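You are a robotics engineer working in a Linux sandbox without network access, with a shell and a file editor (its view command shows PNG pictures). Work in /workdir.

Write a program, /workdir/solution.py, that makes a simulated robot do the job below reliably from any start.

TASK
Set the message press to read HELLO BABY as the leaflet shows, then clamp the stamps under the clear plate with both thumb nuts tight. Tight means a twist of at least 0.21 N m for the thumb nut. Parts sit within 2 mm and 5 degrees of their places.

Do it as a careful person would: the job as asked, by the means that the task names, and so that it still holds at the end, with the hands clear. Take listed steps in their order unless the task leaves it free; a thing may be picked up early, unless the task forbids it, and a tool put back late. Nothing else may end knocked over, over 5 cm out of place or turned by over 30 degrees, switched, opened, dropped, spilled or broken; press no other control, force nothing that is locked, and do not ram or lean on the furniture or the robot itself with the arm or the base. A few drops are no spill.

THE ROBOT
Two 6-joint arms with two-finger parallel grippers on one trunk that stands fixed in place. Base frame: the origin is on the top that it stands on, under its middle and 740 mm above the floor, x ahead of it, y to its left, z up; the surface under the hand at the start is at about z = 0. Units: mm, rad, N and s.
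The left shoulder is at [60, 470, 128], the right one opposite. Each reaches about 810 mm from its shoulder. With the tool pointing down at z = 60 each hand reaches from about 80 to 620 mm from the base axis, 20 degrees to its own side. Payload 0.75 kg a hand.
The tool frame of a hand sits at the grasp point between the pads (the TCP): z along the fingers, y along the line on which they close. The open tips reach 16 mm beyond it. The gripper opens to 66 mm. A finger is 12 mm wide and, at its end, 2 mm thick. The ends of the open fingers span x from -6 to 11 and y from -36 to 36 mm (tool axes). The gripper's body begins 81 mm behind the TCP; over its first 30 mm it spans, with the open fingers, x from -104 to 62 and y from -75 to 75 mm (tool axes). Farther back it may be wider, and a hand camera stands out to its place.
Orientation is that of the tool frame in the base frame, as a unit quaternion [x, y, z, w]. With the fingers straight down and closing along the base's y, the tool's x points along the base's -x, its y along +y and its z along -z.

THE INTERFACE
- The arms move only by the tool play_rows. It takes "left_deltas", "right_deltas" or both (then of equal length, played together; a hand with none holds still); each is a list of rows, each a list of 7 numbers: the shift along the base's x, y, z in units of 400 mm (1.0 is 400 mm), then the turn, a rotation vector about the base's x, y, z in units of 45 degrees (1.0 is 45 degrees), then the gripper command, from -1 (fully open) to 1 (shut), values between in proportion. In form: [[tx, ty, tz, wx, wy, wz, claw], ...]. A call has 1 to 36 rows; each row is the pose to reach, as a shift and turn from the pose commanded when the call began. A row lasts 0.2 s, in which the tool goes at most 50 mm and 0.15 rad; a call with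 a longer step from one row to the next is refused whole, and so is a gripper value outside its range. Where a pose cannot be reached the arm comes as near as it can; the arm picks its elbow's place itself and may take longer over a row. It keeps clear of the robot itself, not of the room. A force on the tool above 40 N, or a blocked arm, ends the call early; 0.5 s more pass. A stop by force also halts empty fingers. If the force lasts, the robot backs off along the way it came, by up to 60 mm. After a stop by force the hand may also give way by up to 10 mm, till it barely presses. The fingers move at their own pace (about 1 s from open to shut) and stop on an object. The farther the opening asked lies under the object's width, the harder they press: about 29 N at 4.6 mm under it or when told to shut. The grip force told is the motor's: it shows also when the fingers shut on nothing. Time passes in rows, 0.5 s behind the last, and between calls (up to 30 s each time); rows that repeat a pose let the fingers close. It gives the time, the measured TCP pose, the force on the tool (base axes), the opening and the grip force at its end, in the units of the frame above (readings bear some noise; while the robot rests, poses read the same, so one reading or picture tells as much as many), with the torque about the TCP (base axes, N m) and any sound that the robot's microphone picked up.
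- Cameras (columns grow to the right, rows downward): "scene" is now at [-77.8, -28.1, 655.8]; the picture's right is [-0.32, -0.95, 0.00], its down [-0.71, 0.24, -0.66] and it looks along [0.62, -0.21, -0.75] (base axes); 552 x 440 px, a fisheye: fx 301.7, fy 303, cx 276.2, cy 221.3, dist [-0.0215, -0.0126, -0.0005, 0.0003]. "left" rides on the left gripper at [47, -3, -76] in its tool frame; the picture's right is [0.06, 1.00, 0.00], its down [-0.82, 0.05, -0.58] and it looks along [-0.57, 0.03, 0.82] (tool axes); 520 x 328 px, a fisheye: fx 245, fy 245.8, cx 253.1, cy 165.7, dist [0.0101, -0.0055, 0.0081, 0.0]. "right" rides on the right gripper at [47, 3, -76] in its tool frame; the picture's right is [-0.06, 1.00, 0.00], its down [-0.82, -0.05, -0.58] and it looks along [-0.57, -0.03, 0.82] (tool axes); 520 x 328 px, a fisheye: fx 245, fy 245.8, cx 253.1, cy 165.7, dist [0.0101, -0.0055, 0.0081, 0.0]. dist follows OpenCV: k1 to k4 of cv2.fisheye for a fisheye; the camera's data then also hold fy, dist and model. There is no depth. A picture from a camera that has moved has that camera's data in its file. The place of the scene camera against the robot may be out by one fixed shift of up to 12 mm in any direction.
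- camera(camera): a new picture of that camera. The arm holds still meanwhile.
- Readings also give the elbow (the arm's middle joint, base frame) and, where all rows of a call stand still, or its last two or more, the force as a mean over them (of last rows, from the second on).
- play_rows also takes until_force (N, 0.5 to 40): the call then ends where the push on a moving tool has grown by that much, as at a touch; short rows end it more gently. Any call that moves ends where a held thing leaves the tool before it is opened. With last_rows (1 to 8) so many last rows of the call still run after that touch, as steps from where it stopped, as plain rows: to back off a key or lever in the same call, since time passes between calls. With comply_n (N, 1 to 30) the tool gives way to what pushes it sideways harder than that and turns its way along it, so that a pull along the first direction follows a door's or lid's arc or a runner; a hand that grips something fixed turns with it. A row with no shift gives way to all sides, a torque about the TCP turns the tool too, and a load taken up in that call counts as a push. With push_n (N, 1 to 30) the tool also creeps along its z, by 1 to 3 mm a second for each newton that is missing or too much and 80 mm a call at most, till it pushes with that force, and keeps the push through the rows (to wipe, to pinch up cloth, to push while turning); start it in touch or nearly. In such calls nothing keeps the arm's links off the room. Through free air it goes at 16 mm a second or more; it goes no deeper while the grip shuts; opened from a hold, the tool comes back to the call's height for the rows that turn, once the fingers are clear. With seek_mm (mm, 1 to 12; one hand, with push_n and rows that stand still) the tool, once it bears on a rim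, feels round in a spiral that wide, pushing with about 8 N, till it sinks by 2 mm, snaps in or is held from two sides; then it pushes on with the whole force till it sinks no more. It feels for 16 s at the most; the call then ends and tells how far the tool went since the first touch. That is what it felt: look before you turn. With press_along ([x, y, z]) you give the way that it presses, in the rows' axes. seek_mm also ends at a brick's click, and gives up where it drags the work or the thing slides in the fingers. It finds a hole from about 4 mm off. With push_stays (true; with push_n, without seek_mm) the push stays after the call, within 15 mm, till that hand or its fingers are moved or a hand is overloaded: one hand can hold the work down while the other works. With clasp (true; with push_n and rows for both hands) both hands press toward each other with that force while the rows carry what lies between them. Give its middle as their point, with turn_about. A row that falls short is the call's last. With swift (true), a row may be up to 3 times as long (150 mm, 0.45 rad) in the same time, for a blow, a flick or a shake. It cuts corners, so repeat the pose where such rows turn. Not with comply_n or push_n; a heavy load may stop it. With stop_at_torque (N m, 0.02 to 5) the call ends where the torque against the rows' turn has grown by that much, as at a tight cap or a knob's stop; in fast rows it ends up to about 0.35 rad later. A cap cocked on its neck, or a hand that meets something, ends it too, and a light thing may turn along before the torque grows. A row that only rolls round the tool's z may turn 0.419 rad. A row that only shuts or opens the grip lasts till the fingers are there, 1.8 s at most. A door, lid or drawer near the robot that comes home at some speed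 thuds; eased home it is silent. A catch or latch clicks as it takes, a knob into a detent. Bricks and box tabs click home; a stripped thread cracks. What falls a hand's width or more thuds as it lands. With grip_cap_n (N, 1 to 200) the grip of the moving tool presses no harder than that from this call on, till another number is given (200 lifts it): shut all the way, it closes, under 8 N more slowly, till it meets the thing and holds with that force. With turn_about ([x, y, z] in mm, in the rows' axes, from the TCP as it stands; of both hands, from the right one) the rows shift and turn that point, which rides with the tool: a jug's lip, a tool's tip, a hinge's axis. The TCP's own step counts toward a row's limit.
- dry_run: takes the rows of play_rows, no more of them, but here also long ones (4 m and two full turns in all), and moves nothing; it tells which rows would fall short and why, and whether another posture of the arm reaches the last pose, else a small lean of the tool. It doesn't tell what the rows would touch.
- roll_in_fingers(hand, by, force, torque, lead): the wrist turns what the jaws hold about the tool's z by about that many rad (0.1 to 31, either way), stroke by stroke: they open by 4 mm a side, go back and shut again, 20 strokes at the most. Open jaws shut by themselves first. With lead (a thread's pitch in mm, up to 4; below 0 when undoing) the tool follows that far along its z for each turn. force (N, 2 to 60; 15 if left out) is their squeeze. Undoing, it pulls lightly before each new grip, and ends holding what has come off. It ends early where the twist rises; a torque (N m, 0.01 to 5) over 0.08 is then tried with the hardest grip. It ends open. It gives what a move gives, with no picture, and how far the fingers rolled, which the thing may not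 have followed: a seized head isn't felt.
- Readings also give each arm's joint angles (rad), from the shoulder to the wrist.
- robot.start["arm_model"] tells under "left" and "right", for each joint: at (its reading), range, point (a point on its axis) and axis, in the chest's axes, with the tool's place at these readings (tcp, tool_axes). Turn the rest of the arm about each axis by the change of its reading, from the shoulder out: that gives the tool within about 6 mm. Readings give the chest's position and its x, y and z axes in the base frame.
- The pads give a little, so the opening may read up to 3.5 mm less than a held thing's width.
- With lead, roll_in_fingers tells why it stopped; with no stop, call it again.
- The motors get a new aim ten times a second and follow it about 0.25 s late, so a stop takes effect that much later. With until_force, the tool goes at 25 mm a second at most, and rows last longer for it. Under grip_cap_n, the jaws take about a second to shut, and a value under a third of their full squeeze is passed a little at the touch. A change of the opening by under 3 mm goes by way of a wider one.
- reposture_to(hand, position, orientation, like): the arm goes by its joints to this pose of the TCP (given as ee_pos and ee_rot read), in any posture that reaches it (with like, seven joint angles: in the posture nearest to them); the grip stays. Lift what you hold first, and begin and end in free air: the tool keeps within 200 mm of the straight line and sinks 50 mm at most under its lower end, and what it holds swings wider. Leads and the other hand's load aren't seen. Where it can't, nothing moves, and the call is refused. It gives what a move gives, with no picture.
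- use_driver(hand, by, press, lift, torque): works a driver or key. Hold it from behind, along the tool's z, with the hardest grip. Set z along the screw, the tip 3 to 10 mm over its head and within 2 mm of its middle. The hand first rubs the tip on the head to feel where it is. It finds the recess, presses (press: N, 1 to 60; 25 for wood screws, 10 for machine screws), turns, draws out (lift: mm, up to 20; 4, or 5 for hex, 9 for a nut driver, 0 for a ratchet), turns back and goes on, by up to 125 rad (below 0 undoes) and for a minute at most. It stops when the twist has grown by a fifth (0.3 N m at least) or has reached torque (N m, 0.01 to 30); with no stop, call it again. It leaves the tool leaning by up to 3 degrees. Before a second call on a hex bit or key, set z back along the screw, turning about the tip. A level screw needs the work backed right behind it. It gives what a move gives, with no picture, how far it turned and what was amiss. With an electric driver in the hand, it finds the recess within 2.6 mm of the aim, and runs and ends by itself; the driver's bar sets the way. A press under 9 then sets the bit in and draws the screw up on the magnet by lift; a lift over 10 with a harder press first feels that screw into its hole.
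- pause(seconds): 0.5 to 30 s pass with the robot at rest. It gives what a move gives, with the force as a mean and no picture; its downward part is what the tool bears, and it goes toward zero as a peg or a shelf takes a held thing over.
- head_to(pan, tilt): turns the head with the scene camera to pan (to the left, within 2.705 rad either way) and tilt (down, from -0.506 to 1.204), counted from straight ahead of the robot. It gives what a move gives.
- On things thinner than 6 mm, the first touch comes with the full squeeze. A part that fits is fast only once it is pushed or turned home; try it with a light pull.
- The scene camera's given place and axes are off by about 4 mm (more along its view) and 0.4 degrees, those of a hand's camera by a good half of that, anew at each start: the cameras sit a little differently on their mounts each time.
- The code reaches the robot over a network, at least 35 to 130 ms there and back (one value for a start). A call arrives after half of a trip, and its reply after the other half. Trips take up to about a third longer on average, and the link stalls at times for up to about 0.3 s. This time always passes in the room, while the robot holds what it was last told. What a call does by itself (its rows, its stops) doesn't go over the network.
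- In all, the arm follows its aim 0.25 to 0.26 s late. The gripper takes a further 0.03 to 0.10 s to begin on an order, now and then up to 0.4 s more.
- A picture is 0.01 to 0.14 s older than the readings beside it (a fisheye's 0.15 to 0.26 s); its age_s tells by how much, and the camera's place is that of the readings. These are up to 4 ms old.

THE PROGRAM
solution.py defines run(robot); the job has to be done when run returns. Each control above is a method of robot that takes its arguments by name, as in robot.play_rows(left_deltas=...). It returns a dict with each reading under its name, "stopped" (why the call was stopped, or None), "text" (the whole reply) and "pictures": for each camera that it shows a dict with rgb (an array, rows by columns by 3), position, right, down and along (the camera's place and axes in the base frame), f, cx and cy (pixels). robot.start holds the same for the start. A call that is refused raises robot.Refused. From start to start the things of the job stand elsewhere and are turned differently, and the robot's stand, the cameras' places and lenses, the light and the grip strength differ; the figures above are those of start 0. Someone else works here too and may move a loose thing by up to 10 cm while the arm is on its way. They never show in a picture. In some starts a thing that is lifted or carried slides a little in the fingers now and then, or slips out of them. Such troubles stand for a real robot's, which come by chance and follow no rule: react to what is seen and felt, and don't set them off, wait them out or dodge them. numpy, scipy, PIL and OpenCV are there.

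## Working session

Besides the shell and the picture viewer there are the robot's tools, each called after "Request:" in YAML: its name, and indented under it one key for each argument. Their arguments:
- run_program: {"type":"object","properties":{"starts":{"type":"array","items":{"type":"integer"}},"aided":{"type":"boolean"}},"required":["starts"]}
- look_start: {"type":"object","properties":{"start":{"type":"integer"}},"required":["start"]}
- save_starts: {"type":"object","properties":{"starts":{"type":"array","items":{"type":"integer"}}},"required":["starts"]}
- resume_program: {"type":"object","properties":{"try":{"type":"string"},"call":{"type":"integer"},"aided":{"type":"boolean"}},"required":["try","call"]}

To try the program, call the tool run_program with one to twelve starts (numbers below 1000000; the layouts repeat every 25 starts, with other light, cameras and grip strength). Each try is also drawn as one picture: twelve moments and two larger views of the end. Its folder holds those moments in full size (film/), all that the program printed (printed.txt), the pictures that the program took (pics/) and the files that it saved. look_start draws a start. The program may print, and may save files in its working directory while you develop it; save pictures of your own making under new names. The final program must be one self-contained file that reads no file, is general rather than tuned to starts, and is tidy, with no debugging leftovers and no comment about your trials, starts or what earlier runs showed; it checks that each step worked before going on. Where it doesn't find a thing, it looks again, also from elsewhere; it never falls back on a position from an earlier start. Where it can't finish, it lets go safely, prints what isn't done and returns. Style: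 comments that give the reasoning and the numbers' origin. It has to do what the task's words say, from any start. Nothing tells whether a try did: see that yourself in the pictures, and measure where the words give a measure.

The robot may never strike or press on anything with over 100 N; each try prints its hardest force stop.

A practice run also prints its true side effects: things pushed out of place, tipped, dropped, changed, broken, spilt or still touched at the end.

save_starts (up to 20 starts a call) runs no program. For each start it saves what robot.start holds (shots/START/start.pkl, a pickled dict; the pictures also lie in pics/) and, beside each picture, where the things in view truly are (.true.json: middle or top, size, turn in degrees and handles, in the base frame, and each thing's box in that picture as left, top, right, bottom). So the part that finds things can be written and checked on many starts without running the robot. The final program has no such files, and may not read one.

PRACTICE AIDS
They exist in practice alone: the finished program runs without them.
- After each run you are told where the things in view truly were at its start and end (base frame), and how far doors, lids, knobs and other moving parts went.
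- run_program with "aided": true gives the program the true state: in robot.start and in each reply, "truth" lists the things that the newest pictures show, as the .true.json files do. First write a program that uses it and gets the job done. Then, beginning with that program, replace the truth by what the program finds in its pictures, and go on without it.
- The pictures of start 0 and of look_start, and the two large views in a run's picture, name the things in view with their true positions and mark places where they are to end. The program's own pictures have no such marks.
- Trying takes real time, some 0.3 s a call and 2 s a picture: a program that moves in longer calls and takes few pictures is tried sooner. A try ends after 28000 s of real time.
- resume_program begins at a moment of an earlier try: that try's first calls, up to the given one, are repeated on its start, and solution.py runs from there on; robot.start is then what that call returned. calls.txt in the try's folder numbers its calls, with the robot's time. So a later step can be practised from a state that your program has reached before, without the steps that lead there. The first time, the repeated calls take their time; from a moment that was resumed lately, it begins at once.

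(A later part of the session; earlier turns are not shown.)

View /workdir/v/ends041.png

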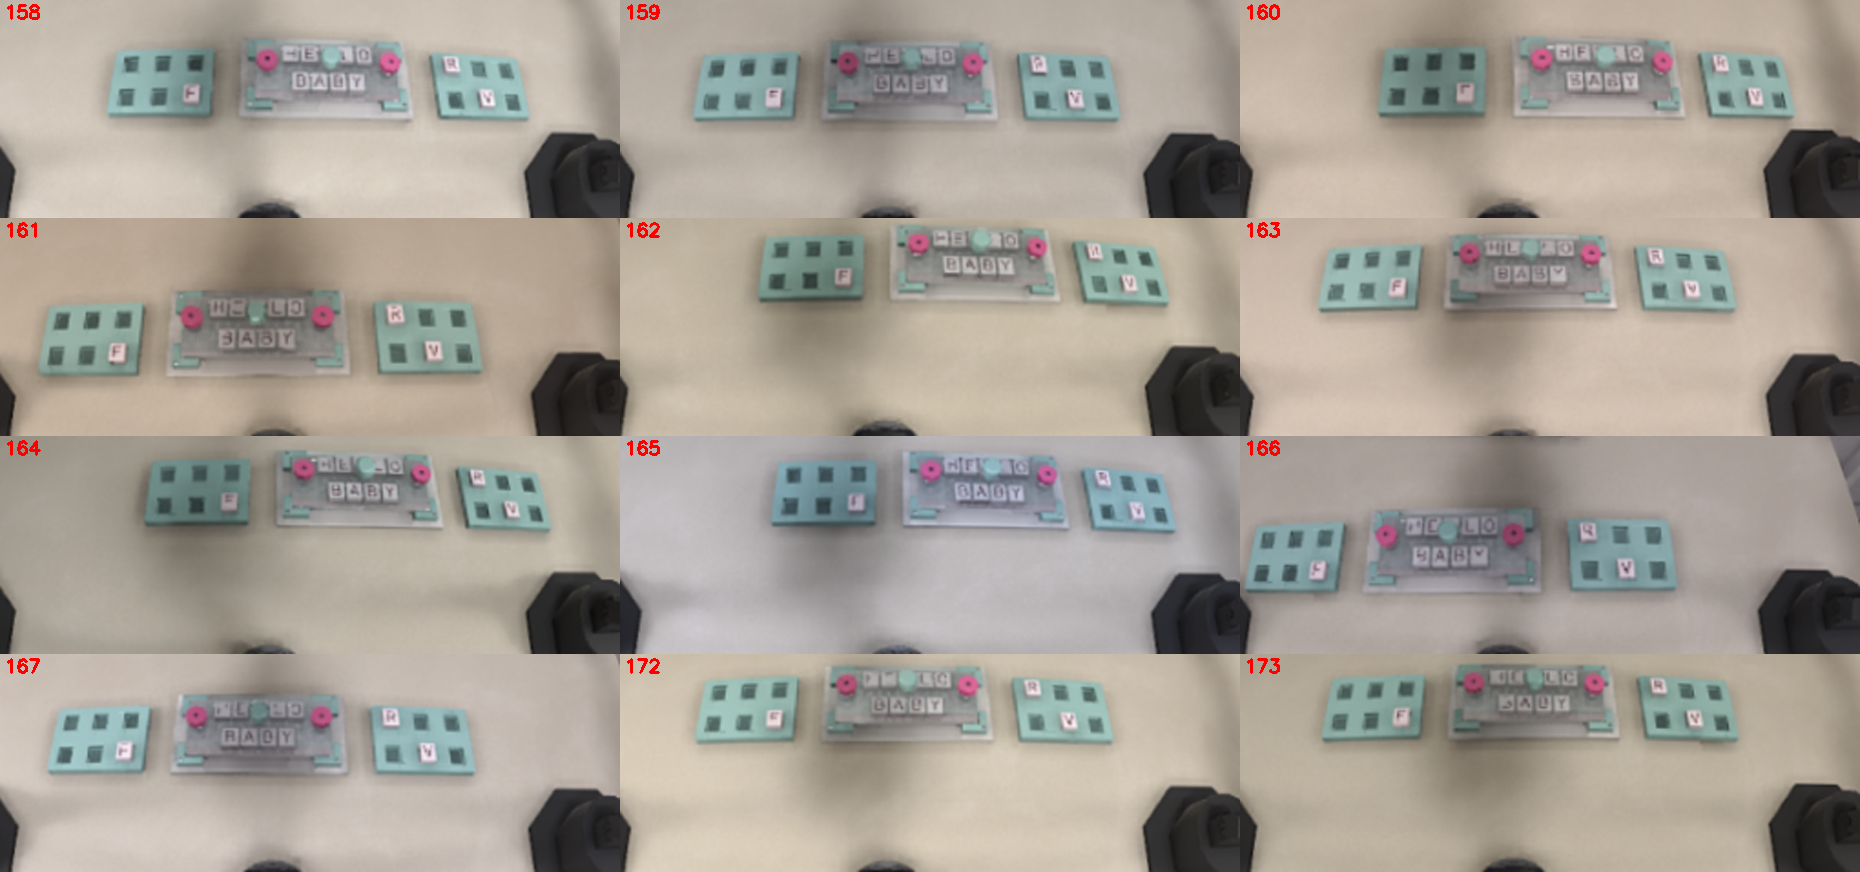

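Request:
run_program:
  starts: [168,169,170,171,174,175,176,177,178,179,180,181]

```text
start 168: the program ran to its end; ended at 862 s after 480 calls; force stops 0; side effects: none; picture: runs/042_start168/film.png
truly, at the start (base frame, mm): letter b stamp middle [378.0, 154.0, 11.0], turned 178.0 degrees; letter o stamp middle [272.0, 380.0, 11.0], turned 0.0 degrees; letter y stamp middle [390.0, 95.0, 11.0], turned -120.0 degrees; letter l stamp middle [431.0, 24.0, 11.0], turned 102.0 degrees; letter a stamp middle [363.0, -5.0, 11.0], turned 121.0 degrees; letter e stamp middle [197.0, -328.0, 11.0], turned 43.0 degrees; letter l stamp middle [371.0, -351.0, 11.0], turned 53.0 degrees; letter h stamp middle [336.0, -141.0, 11.0], turned 63.0 degrees; letter b stamp middle [363.0, -286.0, 11.0], turned -68.0 degrees; clamp plate middle [358.0, 336.0, 18.0], turned -85.0 degrees; thumb nut middle [396.0, -160.0, 8.0], turned -53.0 degrees; thumb nut middle [351.0, -235.0, 8.0], turned 120.0 degrees; letter r stamp middle [262.0, -167.0, 15.0], turned -90.0 degrees; press frame middle [245.0, 20.0, 28.0], turned -90.0 degrees; letter f stamp middle [208.0, 207.0, 15.0], turned -90.0 degrees; leaflet middle [579.0, -35.0, 133.0], turned -90.0 degrees
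truly, at the end (base frame, mm): letter b stamp middle [223.0, 58.0, 22.0], turned -90.0 degrees; letter o stamp middle [267.0, -31.0, 22.0], turned -90.0 degrees; letter y stamp middle [222.0, -19.0, 22.0], turned -90.0 degrees; letter l stamp middle [267.0, -6.0, 22.0], turned -90.0 degrees; letter a stamp middle [223.0, 32.0, 22.0], turned -90.0 degrees; letter e stamp middle [267.0, 45.0, 22.0], turned -90.0 degrees; letter l stamp middle [267.0, 19.0, 22.0], turned -91.0 degrees; letter h stamp middle [267.0, 71.0, 22.0], turned -90.0 degrees; letter b stamp middle [223.0, 7.0, 22.0], turned -90.0 degrees; clamp plate middle [244.0, 19.0, 51.0], turned -90.0 degrees; thumb nut middle [245.0, 104.0, 46.0], turned -85.0 degrees; thumb nut middle [244.0, -64.0, 46.0], turned 54.0 degrees; letter v stamp middle [208.0, -215.0, 15.0], turned -90.0 degrees; letter f stamp middle [208.0, 207.0, 15.0], turned -90.0 degrees; letter r stamp middle [262.0, -167.0, 15.0], turned -90.0 degrees
the nut at y = 84 withstands 0.41 N m
the nut at y = -84 withstands 0.43 N m
the nut at y = -84 withstands 0.40 N m
the nut at y = 84 withstands 0.43 N m
The press reads HELLO BABY, and both nuts are tight.

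start 169: the program ran to its end; ended at 824 s after 509 calls; force stops 0; side effects: none; picture: runs/042_start169/film.png
truly, at the start (base frame, mm): letter b stamp middle [109.0, 76.0, 11.0], turned 78.0 degrees; letter o stamp middle [405.0, 45.0, 11.0], turned -67.0 degrees; letter y stamp middle [510.0, 14.0, 11.0], turned 87.0 degrees; letter l stamp middle [184.0, 285.0, 11.0], turned -91.0 degrees; letter a stamp middle [420.0, -42.0, 11.0], turned -163.0 degrees; letter e stamp middle [457.0, -280.0, 11.0], turned 99.0 degrees; letter l stamp middle [404.0, -280.0, 11.0], turned -19.0 degrees; letter h stamp middle [247.0, -177.0, 11.0], turned -95.0 degrees; letter b stamp middle [395.0, -199.0, 11.0], turned -70.0 degrees; clamp plate middle [466.0, 194.0, 18.0], turned -3.0 degrees; thumb nut middle [164.0, -70.0, 8.0], turned -9.0 degrees; thumb nut middle [233.0, -399.0, 8.0], turned 93.0 degrees; press frame middle [295.0, -30.0, 28.0], turned -90.0 degrees; letter r stamp middle [312.0, -217.0, 15.0], turned -90.0 degrees; letter v stamp middle [258.0, -265.0, 15.0], turned -90.0 degrees; letter f stamp middle [258.0, 157.0, 15.0], turned -90.0 degrees
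truly, at the end (base frame, mm): letter b stamp middle [273.0, 8.0, 22.0], turned -91.0 degrees; letter o stamp middle [316.0, -81.0, 22.0], turned -90.0 degrees; letter y stamp middle [273.0, -69.0, 22.0], turned -90.0 degrees; letter l stamp middle [316.0, -56.0, 22.0], turned -90.0 degrees; letter a stamp middle [273.0, -18.0, 22.0], turned -90.0 degrees; letter e stamp middle [317.0, -5.0, 22.0], turned -90.0 degrees; letter l stamp middle [316.0, -30.0, 22.0], turned -90.0 degrees; letter h stamp middle [317.0, 21.0, 22.0], turned -90.0 degrees; letter b stamp middle [272.0, -43.0, 22.0], turned -90.0 degrees; clamp plate middle [295.0, -31.0, 51.0], turned 90.0 degrees; thumb nut middle [295.0, 54.0, 46.0], turned -42.0 degrees; thumb nut middle [294.0, -114.0, 46.0], turned 49.0 degrees; letter v stamp middle [258.0, -265.0, 15.0], turned -90.0 degrees; letter r stamp middle [312.0, -217.0, 15.0], turned -90.0 degrees; letter f stamp middle [258.0, 157.0, 15.0], turned -90.0 degrees
the nut at y = 84 withstands 0.47 N m
the nut at y = -84 withstands 0.45 N m
the nut at y = -84 withstands 0.45 N m
the nut at y = 84 withstands 0.42 N m
The press reads HELLO BABY, and both nuts are tight.

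start 170: the program ran to its end; ended at 880 s after 533 calls; force stops 0; side effects: none; picture: runs/042_start170/film.png
truly, at the start (base frame, mm): letter b stamp middle [434.0, 36.0, 11.0], turned 148.0 degrees; letter o stamp middle [94.0, 110.0, 11.0], turned -143.0 degrees; letter y stamp middle [285.0, 320.0, 11.0], turned 53.0 degrees; letter l stamp middle [370.0, 132.0, 11.0], turned -58.0 degrees; letter a stamp middle [479.0, 89.0, 11.0], turned -15.0 degrees; letter e stamp middle [142.0, -117.0, 11.0], turned 136.0 degrees; letter l stamp middle [388.0, -202.0, 11.0], turned 31.0 degrees; letter h stamp middle [198.0, -361.0, 11.0], turned -13.0 degrees; letter b stamp middle [486.0, -36.0, 11.0], turned -159.0 degrees; clamp plate middle [545.0, 241.0, 18.0], turned 177.0 degrees; thumb nut middle [179.0, -20.0, 8.0], turned 107.0 degrees; thumb nut middle [394.0, -266.0, 8.0], turned -132.0 degrees; press frame middle [295.0, -30.0, 28.0], turned -90.0 degrees; letter r stamp middle [312.0, -217.0, 15.0], turned -90.0 degrees; letter f stamp middle [258.0, 157.0, 15.0], turned -90.0 degrees; letter v stamp middle [258.0, -265.0, 15.0], turned -90.0 degrees
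truly, at the end (base frame, mm): letter b stamp middle [273.0, 8.0, 22.0], turned -90.0 degrees; letter o stamp middle [316.0, -82.0, 22.0], turned -90.0 degrees; letter y stamp middle [272.0, -69.0, 22.0], turned -90.0 degrees; letter l stamp middle [317.0, -56.0, 22.0], turned -90.0 degrees; letter a stamp middle [273.0, -17.0, 22.0], turned -90.0 degrees; letter e stamp middle [317.0, -5.0, 22.0], turned -90.0 degrees; letter l stamp middle [317.0, -30.0, 22.0], turned -90.0 degrees; letter h stamp middle [317.0, 21.0, 22.0], turned 90.0 degrees; letter b stamp middle [272.0, -43.0, 22.0], turned -90.0 degrees; clamp plate middle [294.0, -31.0, 51.0], turned -90.0 degrees; thumb nut middle [295.0, 54.0, 46.0], turned 3.0 degrees; thumb nut middle [294.0, -114.0, 46.0], turned 139.0 degrees; letter v stamp middle [258.0, -265.0, 15.0], turned -90.0 degrees; letter r stamp middle [312.0, -217.0, 15.0], turned -90.0 degrees; letter f stamp middle [258.0, 157.0, 15.0], turned -90.0 degrees
the nut at y = 84 withstands 0.45 N m
the nut at y = -84 withstands 0.43 N m
the nut at y = -84 withstands 0.40 N m
the nut at y = 84 withstands 0.45 N m
The press reads HELLO BABY, and both nuts are tight.

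start 171: the program ran to its end; ended at 829 s after 473 calls; force stops 0; side effects: none; picture: runs/042_start171/film.png
truly, at the start (base frame, mm): letter b stamp middle [398.0, 128.0, 11.0], turned -8.0 degrees; letter o stamp middle [346.0, 107.0, 11.0], turned 144.0 degrees; letter y stamp middle [348.0, 509.0, 11.0], turned -64.0 degrees; letter l stamp middle [370.0, 183.0, 11.0], turned -159.0 degrees; letter a stamp middle [434.0, 392.0, 11.0], turned -100.0 degrees; letter e stamp middle [326.0, -75.0, 11.0], turned 144.0 degrees; letter l stamp middle [213.0, -279.0, 11.0], turned 118.0 degrees; letter h stamp middle [362.0, 32.0, 11.0], turned -72.0 degrees; letter b stamp middle [453.0, -77.0, 11.0], turned -110.0 degrees; clamp plate middle [364.0, 365.0, 18.0], turned -90.0 degrees; thumb nut middle [363.0, -158.0, 8.0], turned 81.0 degrees; thumb nut middle [114.0, -20.0, 8.0], turned 90.0 degrees; letter r stamp middle [262.0, -67.0, 15.0], turned -90.0 degrees; letter v stamp middle [208.0, -115.0, 15.0], turned -90.0 degrees; press frame middle [245.0, 120.0, 28.0], turned -90.0 degrees; letter f stamp middle [208.0, 307.0, 15.0], turned -90.0 degrees
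truly, at the end (base frame, mm): letter b stamp middle [223.0, 159.0, 22.0], turned -90.0 degrees; letter o stamp middle [267.0, 69.0, 22.0], turned 90.0 degrees; letter y stamp middle [223.0, 82.0, 22.0], turned -90.0 degrees; letter l stamp middle [267.0, 120.0, 22.0], turned -90.0 degrees; letter a stamp middle [223.0, 133.0, 22.0], turned -90.0 degrees; letter e stamp middle [267.0, 146.0, 22.0], turned -90.0 degrees; letter l stamp middle [267.0, 95.0, 22.0], turned -90.0 degrees; letter h stamp middle [267.0, 171.0, 22.0], turned -90.0 degrees; letter b stamp middle [223.0, 107.0, 22.0], turned -90.0 degrees; clamp plate middle [245.0, 120.0, 51.0], turned -91.0 degrees; thumb nut middle [244.0, 36.0, 46.0], turned 99.0 degrees; thumb nut middle [246.0, 204.0, 46.0], turned -40.0 degrees; letter f stamp middle [208.0, 307.0, 15.0], turned -90.0 degrees; press frame middle [245.0, 120.0, 28.0], turned -90.0 degrees; letter v stamp middle [208.0, -115.0, 15.0], turned -90.0 degrees
the nut at y = 84 withstands 0.43 N m
the nut at y = -84 withstands 0.42 N m
the nut at y = -84 withstands 0.45 N m
the nut at y = 84 withstands 0.42 N m
The press reads HELLO BABY, and both nuts are tight.

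start 174: the program ran to its end; ended at 1005 s after 576 calls; force stops 0; side effects: none; picture: runs/042_start174/film.png
truly, at the start (base frame, mm): letter b stamp middle [406.0, -20.0, 11.0], turned 70.0 degrees; letter o stamp middle [128.0, 140.0, 11.0], turned 165.0 degrees; letter y stamp middle [177.0, 177.0, 11.0], turned 96.0 degrees; letter l stamp middle [568.0, 284.0, 11.0], turned -179.0 degrees; letter a stamp middle [76.0, 294.0, 11.0], turned 109.0 degrees; letter e stamp middle [467.0, -134.0, 11.0], turned 60.0 degrees; letter l stamp middle [201.0, -254.0, 11.0], turned 147.0 degrees; letter h stamp middle [445.0, 40.0, 11.0], turned -87.0 degrees; letter b stamp middle [79.0, -62.0, 11.0], turned 137.0 degrees; clamp plate middle [419.0, 245.0, 18.0], turned -78.0 degrees; thumb nut middle [261.0, -343.0, 8.0], turned -72.0 degrees; thumb nut middle [450.0, -256.0, 8.0], turned -153.0 degrees; letter r stamp middle [312.0, -117.0, 15.0], turned -90.0 degrees; letter v stamp middle [258.0, -165.0, 15.0], turned -90.0 degrees; press frame middle [295.0, 70.0, 28.0], turned -90.0 degrees; letter f stamp middle [258.0, 257.0, 15.0], turned -90.0 degrees
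truly, at the end (base frame, mm): letter b stamp middle [273.0, 57.0, 22.0], turned -90.0 degrees; letter o stamp middle [316.0, 19.0, 22.0], turned 90.0 degrees; letter y stamp middle [273.0, 32.0, 22.0], turned -90.0 degrees; letter l stamp middle [317.0, 70.0, 22.0], turned -90.0 degrees; letter a stamp middle [273.0, 83.0, 22.0], turned -90.0 degrees; letter e stamp middle [317.0, 96.0, 22.0], turned -90.0 degrees; letter l stamp middle [317.0, 44.0, 22.0], turned -90.0 degrees; letter h stamp middle [317.0, 121.0, 22.0], turned 90.0 degrees; letter b stamp middle [273.0, 109.0, 22.0], turned -90.0 degrees; clamp plate middle [295.0, 69.0, 51.0], turned -91.0 degrees; thumb nut middle [296.0, 154.0, 46.0], turned -129.0 degrees; thumb nut middle [294.0, -14.0, 46.0], turned 143.0 degrees; letter f stamp middle [258.0, 257.0, 15.0], turned -90.0 degrees; letter v stamp middle [258.0, -165.0, 15.0], turned -90.0 degrees; letter r stamp middle [312.0, -117.0, 15.0], turned -90.0 degrees
the stamp B lies too deep in the fingers
the nut at y = 84 withstands 0.50 N m
the nut at y = -84 withstands 0.39 N m
the nut at y = -84 withstands 0.40 N m
the nut at y = 84 withstands 0.47 N m
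The press reads HELLO BABY, and both nuts are tight.

start 175: the program ran to its end; ended at 1168 s after 740 calls; force stops 0; side effects: none; picture: runs/042_start175/film.png
truly, at the start (base frame, mm): letter b stamp middle [380.0, 38.0, 11.0], turned -23.0 degrees; letter o stamp middle [370.0, -45.0, 12.0], turned -19.0 degrees; letter y stamp middle [420.0, -79.0, 11.0], turned 75.0 degrees; letter l stamp middle [80.0, 79.0, 11.0], turned -13.0 degrees; letter a stamp middle [478.0, 152.0, 11.0], turned 36.0 degrees; letter e stamp middle [463.0, -173.0, 11.0], turned 138.0 degrees; letter l stamp middle [386.0, -210.0, 11.0], turned 56.0 degrees; letter h stamp middle [203.0, -487.0, 11.0], turned -114.0 degrees; letter b stamp middle [179.0, -151.0, 11.0], turned 93.0 degrees; clamp plate middle [250.0, 292.0, 18.0], turned -10.0 degrees; thumb nut middle [427.0, -324.0, 8.0], turned -52.0 degrees; thumb nut middle [470.0, -422.0, 8.0], turned 123.0 degrees; press frame middle [295.0, -130.0, 28.0], turned -90.0 degrees; letter f stamp middle [258.0, 57.0, 15.0], turned -90.0 degrees; letter r stamp middle [312.0, -317.0, 15.0], turned -90.0 degrees; letter v stamp middle [258.0, -365.0, 15.0], turned -90.0 degrees
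truly, at the end (base frame, mm): letter b stamp middle [273.0, -143.0, 22.0], turned -90.0 degrees; letter o stamp middle [316.0, -182.0, 22.0], turned 90.0 degrees; letter y stamp middle [272.0, -168.0, 22.0], turned -90.0 degrees; letter l stamp middle [317.0, -130.0, 22.0], turned -90.0 degrees; letter a stamp middle [273.0, -118.0, 22.0], turned -90.0 degrees; letter e stamp middle [317.0, -105.0, 22.0], turned -90.0 degrees; letter l stamp middle [317.0, -156.0, 22.0], turned -90.0 degrees; letter h stamp middle [317.0, -79.0, 22.0], turned -90.0 degrees; letter b stamp middle [273.0, -92.0, 22.0], turned -90.0 degrees; clamp plate middle [295.0, -131.0, 51.0], turned -90.0 degrees; thumb nut middle [294.0, -214.0, 46.0], turned -37.0 degrees; thumb nut middle [295.0, -46.0, 46.0], turned 137.0 degrees; letter v stamp middle [258.0, -365.0, 15.0], turned -90.0 degrees; letter r stamp middle [312.0, -317.0, 15.0], turned -90.0 degrees; press frame middle [295.0, -130.0, 28.0], turned -90.0 degrees
the stamp L is not seen in its place
the nut at y = 84 withstands 0.36 N m
the nut at y = -84 withstands 0.39 N m
the nut at y = -84 withstands 0.40 N m
the nut at y = 84 withstands 0.37 N m
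The press reads HELLO BABY, and both nuts are tight.

start 176: the program ran to its end; ended at 930 s after 579 calls; force stops 0; side effects: none; picture: runs/042_start176/film.png
truly, at the start (base frame, mm): letter b stamp middle [147.0, 184.0, 11.0], turned 147.0 degrees; letter o stamp middle [464.0, -83.0, 11.0], turned 81.0 degrees; letter y stamp middle [479.0, 82.0, 11.0], turned -96.0 degrees; letter l stamp middle [109.0, 87.0, 11.0], turned -92.0 degrees; letter a stamp middle [457.0, -30.0, 11.0], turned 83.0 degrees; letter e stamp middle [181.0, -379.0, 11.0], turned 116.0 degrees; letter l stamp middle [141.0, -245.0, 11.0], turned 64.0 degrees; letter h stamp middle [456.0, -125.0, 11.0], turned -103.0 degrees; letter b stamp middle [404.0, -381.0, 11.0], turned 76.0 degrees; clamp plate middle [470.0, 205.0, 18.0], turned 6.0 degrees; thumb nut middle [387.0, -316.0, 8.0], turned 130.0 degrees; thumb nut middle [408.0, -213.0, 8.0], turned 55.0 degrees; press frame middle [295.0, -130.0, 28.0], turned -90.0 degrees; letter f stamp middle [258.0, 57.0, 15.0], turned -90.0 degrees; letter r stamp middle [312.0, -317.0, 15.0], turned -90.0 degrees; leaflet middle [647.0, -214.0, 133.0], turned -86.0 degrees
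truly, at the end (base frame, mm): letter b stamp middle [273.0, -143.0, 22.0], turned -90.0 degrees; letter o stamp middle [317.0, -182.0, 22.0], turned 90.0 degrees; letter y stamp middle [272.0, -169.0, 22.0], turned -90.0 degrees; letter l stamp middle [317.0, -131.0, 22.0], turned -90.0 degrees; letter a stamp middle [273.0, -118.0, 22.0], turned -90.0 degrees; letter e stamp middle [317.0, -105.0, 22.0], turned -90.0 degrees; letter l stamp middle [317.0, -156.0, 22.0], turned -90.0 degrees; letter h stamp middle [317.0, -79.0, 22.0], turned -90.0 degrees; letter b stamp middle [273.0, -92.0, 22.0], turned -90.0 degrees; clamp plate middle [295.0, -131.0, 51.0], turned -91.0 degrees; thumb nut middle [294.0, -214.0, 46.0], turned 140.0 degrees; thumb nut middle [295.0, -46.0, 46.0], turned 51.0 degrees; letter v stamp middle [258.0, -365.0, 15.0], turned -90.0 degrees; letter r stamp middle [312.0, -317.0, 15.0], turned -90.0 degrees; press frame middle [295.0, -130.0, 28.0], turned -90.0 degrees
the stamp Y is no longer where it was
the plate has slipped out of the fingers
the nut at y = 84 withstands 0.43 N m
the nut at y = -84 withstands 0.44 N m
the nut at y = -84 withstands 0.45 N m
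the nut at y = 84 withstands 0.47 N m
The press reads HELLO BABY, and both nuts are tight.

start 177: the program ran to its end; ended at 889 s after 538 calls; force stops 0; side effects: none; picture: runs/042_start177/film.png
truly, at the start (base frame, mm): letter b stamp middle [253.0, 43.0, 11.0], turned 154.0 degrees; letter o stamp middle [270.0, 110.0, 11.0], turned 128.0 degrees; letter y stamp middle [327.0, 42.0, 11.0], turned -104.0 degrees; letter l stamp middle [255.0, 319.0, 11.0], turned 106.0 degrees; letter a stamp middle [20.0, 180.0, 11.0], turned 8.0 degrees; letter e stamp middle [368.0, -304.0, 11.0], turned -128.0 degrees; letter l stamp middle [259.0, -58.0, 11.0], turned 119.0 degrees; letter h stamp middle [-77.0, -162.0, 11.0], turned -31.0 degrees; letter b stamp middle [294.0, -115.0, 11.0], turned 172.0 degrees; clamp plate middle [330.0, 245.0, 18.0], turned 90.0 degrees; thumb nut middle [-15.0, -135.0, 8.0], turned 33.0 degrees; thumb nut middle [323.0, -40.0, 8.0], turned 26.0 degrees; press frame middle [145.0, -30.0, 28.0], turned -90.0 degrees; leaflet middle [512.0, -85.0, 133.0], turned -89.0 degrees; letter r stamp middle [162.0, -217.0, 15.0], turned -90.0 degrees; letter f stamp middle [108.0, 157.0, 15.0], turned -90.0 degrees
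truly, at the end (base frame, mm): letter b stamp middle [123.0, 8.0, 22.0], turned -90.0 degrees; letter o stamp middle [166.0, -82.0, 22.0], turned -90.0 degrees; letter y stamp middle [123.0, -68.0, 22.0], turned -90.0 degrees; letter l stamp middle [167.0, -56.0, 22.0], turned -90.0 degrees; letter a stamp middle [123.0, -17.0, 22.0], turned -90.0 degrees; letter e stamp middle [167.0, -5.0, 22.0], turned -91.0 degrees; letter l stamp middle [167.0, -31.0, 22.0], turned -90.0 degrees; letter h stamp middle [167.0, 21.0, 22.0], turned -90.0 degrees; letter b stamp middle [123.0, -43.0, 22.0], turned -90.0 degrees; clamp plate middle [144.0, -31.0, 51.0], turned 90.0 degrees; thumb nut middle [144.0, -114.0, 46.0], turned 96.0 degrees; thumb nut middle [146.0, 54.0, 46.0], turned 136.0 degrees; letter v stamp middle [108.0, -265.0, 15.0], turned -90.0 degrees; letter r stamp middle [162.0, -217.0, 15.0], turned -90.0 degrees; letter f stamp middle [108.0, 157.0, 15.0], turned -90.0 degrees
the stamp H is no longer where it was
the nut at y = 84 withstands 0.39 N m
the nut at y = -84 withstands 0.45 N m
the nut at y = -84 withstands 0.39 N m
the nut at y = 84 withstands 0.50 N m
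The press reads HELLO BABY, and both nuts are tight.

start 178: the program ran to its end; ended at 1021 s after 611 calls; force stops 0; side effects: none; picture: runs/042_start178/film.png
truly, at the start (base frame, mm): letter b stamp middle [334.0, 188.0, 11.0], turned 134.0 degrees; letter o stamp middle [86.0, 134.0, 11.0], turned 86.0 degrees; letter y stamp middle [244.0, 166.0, 11.0], turned -4.0 degrees; letter l stamp middle [365.0, 52.0, 11.0], turned -81.0 degrees; letter a stamp middle [61.0, 302.0, 11.0], turned -178.0 degrees; letter e stamp middle [420.0, 71.0, 11.0], turned 131.0 degrees; letter l stamp middle [224.0, -371.0, 11.0], turned -122.0 degrees; letter h stamp middle [423.0, -121.0, 11.0], turned -29.0 degrees; letter b stamp middle [420.0, -216.0, 11.0], turned 134.0 degrees; clamp plate middle [451.0, 362.0, 18.0], turned 121.0 degrees; thumb nut middle [80.0, -174.0, 8.0], turned 144.0 degrees; thumb nut middle [311.0, -299.0, 8.0], turned 5.0 degrees; letter r stamp middle [262.0, -167.0, 15.0], turned -90.0 degrees; press frame middle [245.0, 20.0, 28.0], turned -90.0 degrees; letter v stamp middle [208.0, -215.0, 15.0], turned -90.0 degrees; leaflet middle [574.0, -76.0, 133.0], turned -91.0 degrees
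truly, at the end (base frame, mm): letter b stamp middle [223.0, 59.0, 22.0], turned -90.0 degrees; letter o stamp middle [267.0, -31.0, 22.0], turned 90.0 degrees; letter y stamp middle [223.0, -19.0, 22.0], turned -90.0 degrees; letter l stamp middle [267.0, 20.0, 22.0], turned -91.0 degrees; letter a stamp middle [223.0, 33.0, 22.0], turned -90.0 degrees; letter e stamp middle [267.0, 46.0, 22.0], turned -90.0 degrees; letter l stamp middle [267.0, -6.0, 22.0], turned -90.0 degrees; letter h stamp middle [267.0, 71.0, 22.0], turned -90.0 degrees; letter b stamp middle [223.0, 7.0, 22.0], turned -90.0 degrees; clamp plate middle [245.0, 19.0, 51.0], turned 90.0 degrees; thumb nut middle [246.0, 104.0, 46.0], turned 50.0 degrees; thumb nut middle [244.0, -64.0, 46.0], turned -86.0 degrees; letter v stamp middle [208.0, -215.0, 15.0], turned -90.0 degrees; letter f stamp middle [208.0, 207.0, 15.0], turned -90.0 degrees; letter r stamp middle [262.0, -167.0, 15.0], turned -90.0 degrees
the nut at y = 84 withstands 0.42 N m
the nut at y = -84 withstands 0.39 N m
the nut at y = -84 withstands 0.40 N m
the nut at y = 84 withstands 0.41 N m
The press reads HELLO BABY, and both nuts are tight.

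start 179: the program ran to its end; ended at 1004 s after 628 calls; force stops 0; side effects: none; picture: runs/042_start179/film.png
truly, at the start (base frame, mm): letter b stamp middle [423.0, -48.0, 11.0], turned -116.0 degrees; letter o stamp middle [416.0, -172.0, 11.0], turned 34.0 degrees; letter y stamp middle [75.0, 70.0, 11.0], turned -4.0 degrees; letter l stamp middle [252.0, 216.0, 11.0], turned -156.0 degrees; letter a stamp middle [483.0, 33.0, 11.0], turned -13.0 degrees; letter e stamp middle [283.0, 10.0, 11.0], turned -139.0 degrees; letter l stamp middle [487.0, -229.0, 11.0], turned -123.0 degrees; letter h stamp middle [128.0, -204.0, 11.0], turned 60.0 degrees; letter b stamp middle [234.0, -487.0, 11.0], turned -151.0 degrees; clamp plate middle [405.0, 119.0, 18.0], turned -85.0 degrees; thumb nut middle [497.0, -86.0, 8.0], turned -93.0 degrees; thumb nut middle [194.0, -288.0, 8.0], turned -105.0 degrees; press frame middle [295.0, -130.0, 28.0], turned -90.0 degrees; letter f stamp middle [258.0, 57.0, 15.0], turned -90.0 degrees; letter r stamp middle [312.0, -317.0, 15.0], turned -90.0 degrees; letter v stamp middle [258.0, -365.0, 15.0], turned -90.0 degrees
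truly, at the end (base frame, mm): letter b stamp middle [273.0, -92.0, 22.0], turned -90.0 degrees; letter o stamp middle [316.0, -181.0, 22.0], turned 89.0 degrees; letter y stamp middle [273.0, -168.0, 22.0], turned -90.0 degrees; letter l stamp middle [317.0, -156.0, 22.0], turned -90.0 degrees; letter a stamp middle [273.0, -117.0, 22.0], turned -90.0 degrees; letter e stamp middle [317.0, -105.0, 22.0], turned -90.0 degrees; letter l stamp middle [317.0, -130.0, 22.0], turned -90.0 degrees; letter h stamp middle [317.0, -79.0, 22.0], turned 90.0 degrees; letter b stamp middle [273.0, -143.0, 22.0], turned -90.0 degrees; clamp plate middle [294.0, -130.0, 51.0], turned -90.0 degrees; thumb nut middle [294.0, -214.0, 46.0], turned 93.0 degrees; thumb nut middle [295.0, -46.0, 46.0], turned 176.0 degrees; letter v stamp middle [258.0, -365.0, 15.0], turned -90.0 degrees; letter r stamp middle [312.0, -317.0, 15.0], turned -90.0 degrees; press frame middle [295.0, -130.0, 28.0], turned -90.0 degrees
the stamp A lies too deep in the fingers
the nut at y = 84 withstands 0.36 N m
the nut at y = -84 withstands 0.40 N m
the nut at y = -84 withstands 0.42 N m
the nut at y = 84 withstands 0.38 N m
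The press reads HELLO BABY, and both nuts are tight.

start 180: the program ran to its end; ended at 977 s after 536 calls; force stops 0; side effects: none; picture: runs/042_start180/film.png
truly, at the start (base frame, mm): letter b stamp middle [1.0, 284.0, 11.0], turned -5.0 degrees; letter o stamp middle [119.0, 344.0, 11.0], turned 42.0 degrees; letter y stamp middle [249.0, 399.0, 11.0], turned 118.0 degrees; letter l stamp middle [294.0, 345.0, 11.0], turned 98.0 degrees; letter a stamp middle [316.0, -51.0, 11.0], turned 61.0 degrees; letter e stamp middle [307.0, -234.0, 11.0], turned 175.0 degrees; letter l stamp middle [201.0, -122.0, 11.0], turned 120.0 degrees; letter h stamp middle [405.0, -90.0, 11.0], turned -39.0 degrees; letter b stamp middle [3.0, -177.0, 11.0], turned -25.0 degrees; clamp plate middle [316.0, 184.0, 18.0], turned -90.0 degrees; thumb nut middle [79.0, -16.0, 8.0], turned -171.0 degrees; thumb nut middle [287.0, -175.0, 8.0], turned -142.0 degrees; letter f stamp middle [158.0, 207.0, 15.0], turned -90.0 degrees; letter v stamp middle [158.0, -215.0, 15.0], turned -90.0 degrees; letter r stamp middle [212.0, -167.0, 15.0], turned -90.0 degrees
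truly, at the end (base frame, mm): letter b stamp middle [173.0, 58.0, 22.0], turned -90.0 degrees; letter o stamp middle [217.0, -31.0, 22.0], turned 90.0 degrees; letter y stamp middle [172.0, -18.0, 22.0], turned -90.0 degrees; letter l stamp middle [217.0, -6.0, 22.0], turned -90.0 degrees; letter a stamp middle [173.0, 32.0, 22.0], turned -90.0 degrees; letter e stamp middle [217.0, 45.0, 22.0], turned -90.0 degrees; letter l stamp middle [217.0, 19.0, 22.0], turned -90.0 degrees; letter h stamp middle [217.0, 71.0, 22.0], turned 90.0 degrees; letter b stamp middle [173.0, 7.0, 22.0], turned -90.0 degrees; clamp plate middle [195.0, 19.0, 51.0], turned -90.0 degrees; thumb nut middle [194.0, -64.0, 46.0], turned -177.0 degrees; thumb nut middle [195.0, 104.0, 46.0], turned -82.0 degrees; letter v stamp middle [158.0, -215.0, 15.0], turned -90.0 degrees; letter f stamp middle [158.0, 207.0, 15.0], turned -90.0 degrees; letter r stamp middle [212.0, -167.0, 15.0], turned -90.0 degrees
the left arm was stopped: stopped in row 11 (left hand): the torque grew by the amount asked; the commanded pose is now the measured one
the nut at y = 84 withstands 0.44 N m
the nut at y = -84 withstands 0.49 N m
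the nut at y = -84 withstands 0.46 N m
the nut at y = 84 withstands 0.45 N m
The press reads HELLO BABY, and both nuts are tight.

start 181: the program ran to its end; ended at 907 s after 572 calls; force stops 0; side effects: none; picture: runs/042_start181/film.png
truly, at the start (base frame, mm): letter b stamp middle [176.0, 272.0, 11.0], turned 82.0 degrees; letter o stamp middle [402.0, -35.0, 11.0], turned 129.0 degrees; letter y stamp middle [265.0, 250.0, 11.0], turned -133.0 degrees; letter l stamp middle [92.0, 59.0, 11.0], turned -87.0 degrees; letter a stamp middle [454.0, -74.0, 11.0], turned 61.0 degrees; letter e stamp middle [469.0, -371.0, 11.0], turned 165.0 degrees; letter l stamp middle [410.0, -343.0, 11.0], turned 171.0 degrees; letter h stamp middle [485.0, -426.0, 11.0], turned 72.0 degrees; letter b stamp middle [407.0, -274.0, 11.0], turned -77.0 degrees; clamp plate middle [556.0, 132.0, 18.0], turned 172.0 degrees; thumb nut middle [484.0, -181.0, 8.0], turned -106.0 degrees; thumb nut middle [403.0, -105.0, 8.0], turned -175.0 degrees; press frame middle [295.0, -130.0, 28.0], turned -90.0 degrees; letter f stamp middle [258.0, 57.0, 15.0], turned -90.0 degrees; letter r stamp middle [312.0, -317.0, 15.0], turned -90.0 degrees; letter v stamp middle [258.0, -365.0, 15.0], turned -90.0 degrees
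truly, at the end (base frame, mm): letter b stamp middle [273.0, -143.0, 22.0], turned -90.0 degrees; letter o stamp middle [317.0, -182.0, 22.0], turned 90.0 degrees; letter y stamp middle [272.0, -169.0, 22.0], turned -90.0 degrees; letter l stamp middle [317.0, -156.0, 22.0], turned -90.0 degrees; letter a stamp middle [273.0, -118.0, 22.0], turned -90.0 degrees; letter e stamp middle [317.0, -105.0, 22.0], turned -90.0 degrees; letter l stamp middle [317.0, -131.0, 22.0], turned -90.0 degrees; letter h stamp middle [317.0, -79.0, 22.0], turned 90.0 degrees; letter b stamp middle [273.0, -92.0, 22.0], turned -90.0 degrees; clamp plate middle [295.0, -130.0, 51.0], turned 90.0 degrees; thumb nut middle [295.0, -46.0, 46.0], turned -82.0 degrees; thumb nut middle [294.0, -214.0, 46.0], turned 98.0 degrees; letter v stamp middle [258.0, -365.0, 15.0], turned -90.0 degrees; letter r stamp middle [312.0, -317.0, 15.0], turned -90.0 degrees; press frame middle [295.0, -130.0, 28.0], turned -90.0 degrees
the plate is no longer where it was
the nut at y = 84 withstands 0.42 N m
the nut at y = -84 withstands 0.41 N m
the nut at y = -84 withstands 0.41 N m
the nut at y = 84 withstands 0.39 N m
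The press reads HELLO BABY, and both nuts are tight.
```

```bash
cd /workdir && md5sum solution.py final_041.py runs/042_start181/solution.py && python - <<'E'
import glob,cv2,numpy as np,re
ims=[]
for d in sorted(glob.glob('runs/042_*')):
    im=cv2.imread(sorted(glob.glob(d+'/film/*.png'))[-1]);h,w=im.shape[:2]
    c=im[int(h*.28):int(h*.62),int(w*.24):int(w*.80)]
    c=cv2.resize(c,(620,int(620*c.shape[0]/c.shape[1])),interpolation=cv2.INTER_CUBIC)
    cv2.putText(c,d[-3:],(4,18),0,.6,(0,0,255),2);ims.append(c)
cv2.imwrite('v/ends042.png',np.vstack([np.hstack(ims[i:i+3]) for i in range(0,12,3)]))
t=[float(x) for f in glob.glob('runs/04[12]_*/printed.txt') for x in re.findall(r'withstands ([\d.]+)',open(f).read())]
print(len(t),min(t),max(t))
for s in (175,176):
    P=sorted(glob.glob(f'runs/042_start{s}/pics/*.png'));P=[p for p in P if 'scene' not in p];print(s,len(P))
    P=P[26:86] if s==175 else P[72:132]
    T=[]
    for p in P:
        c=cv2.resize(cv2.imread(p)[20:230,110:410],(190,133),interpolation=cv2.INTER_AREA)
        cv2.putText(c,p.split('/')[-1][:5],(2,12),0,.42,(0,0,255),1);T.append(c)
    T+=[np.zeros_like(T[0])]*(-len(T)%10)
    cv2.imwrite(f'v/ev{s}.png',np.vstack([np.hstack(T[i:i+10]) for i in range(0,len(T),10)]))
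E
awk 'length>120' solution.py | wc -l; grep -nE "open\(|pickle|devrun|truth|DEV|note\(" solution.py; grep -n "^import\|^from" solution.py
```

```text
6f5a408423b85136ac9e746b1584ea5a  solution.py
6f5a408423b85136ac9e746b1584ea5a  final_041.py
6f5a408423b85136ac9e746b1584ea5a  runs/042_start181/solution.py
96 0.36 0.51
175 172
176 142
0
6:import collections
7:import contextlib
8:import copy
9:import functools
10:import itertools
11:import math
13:import cv2
14:import numpy as np
15:from scipy import ndimage
```

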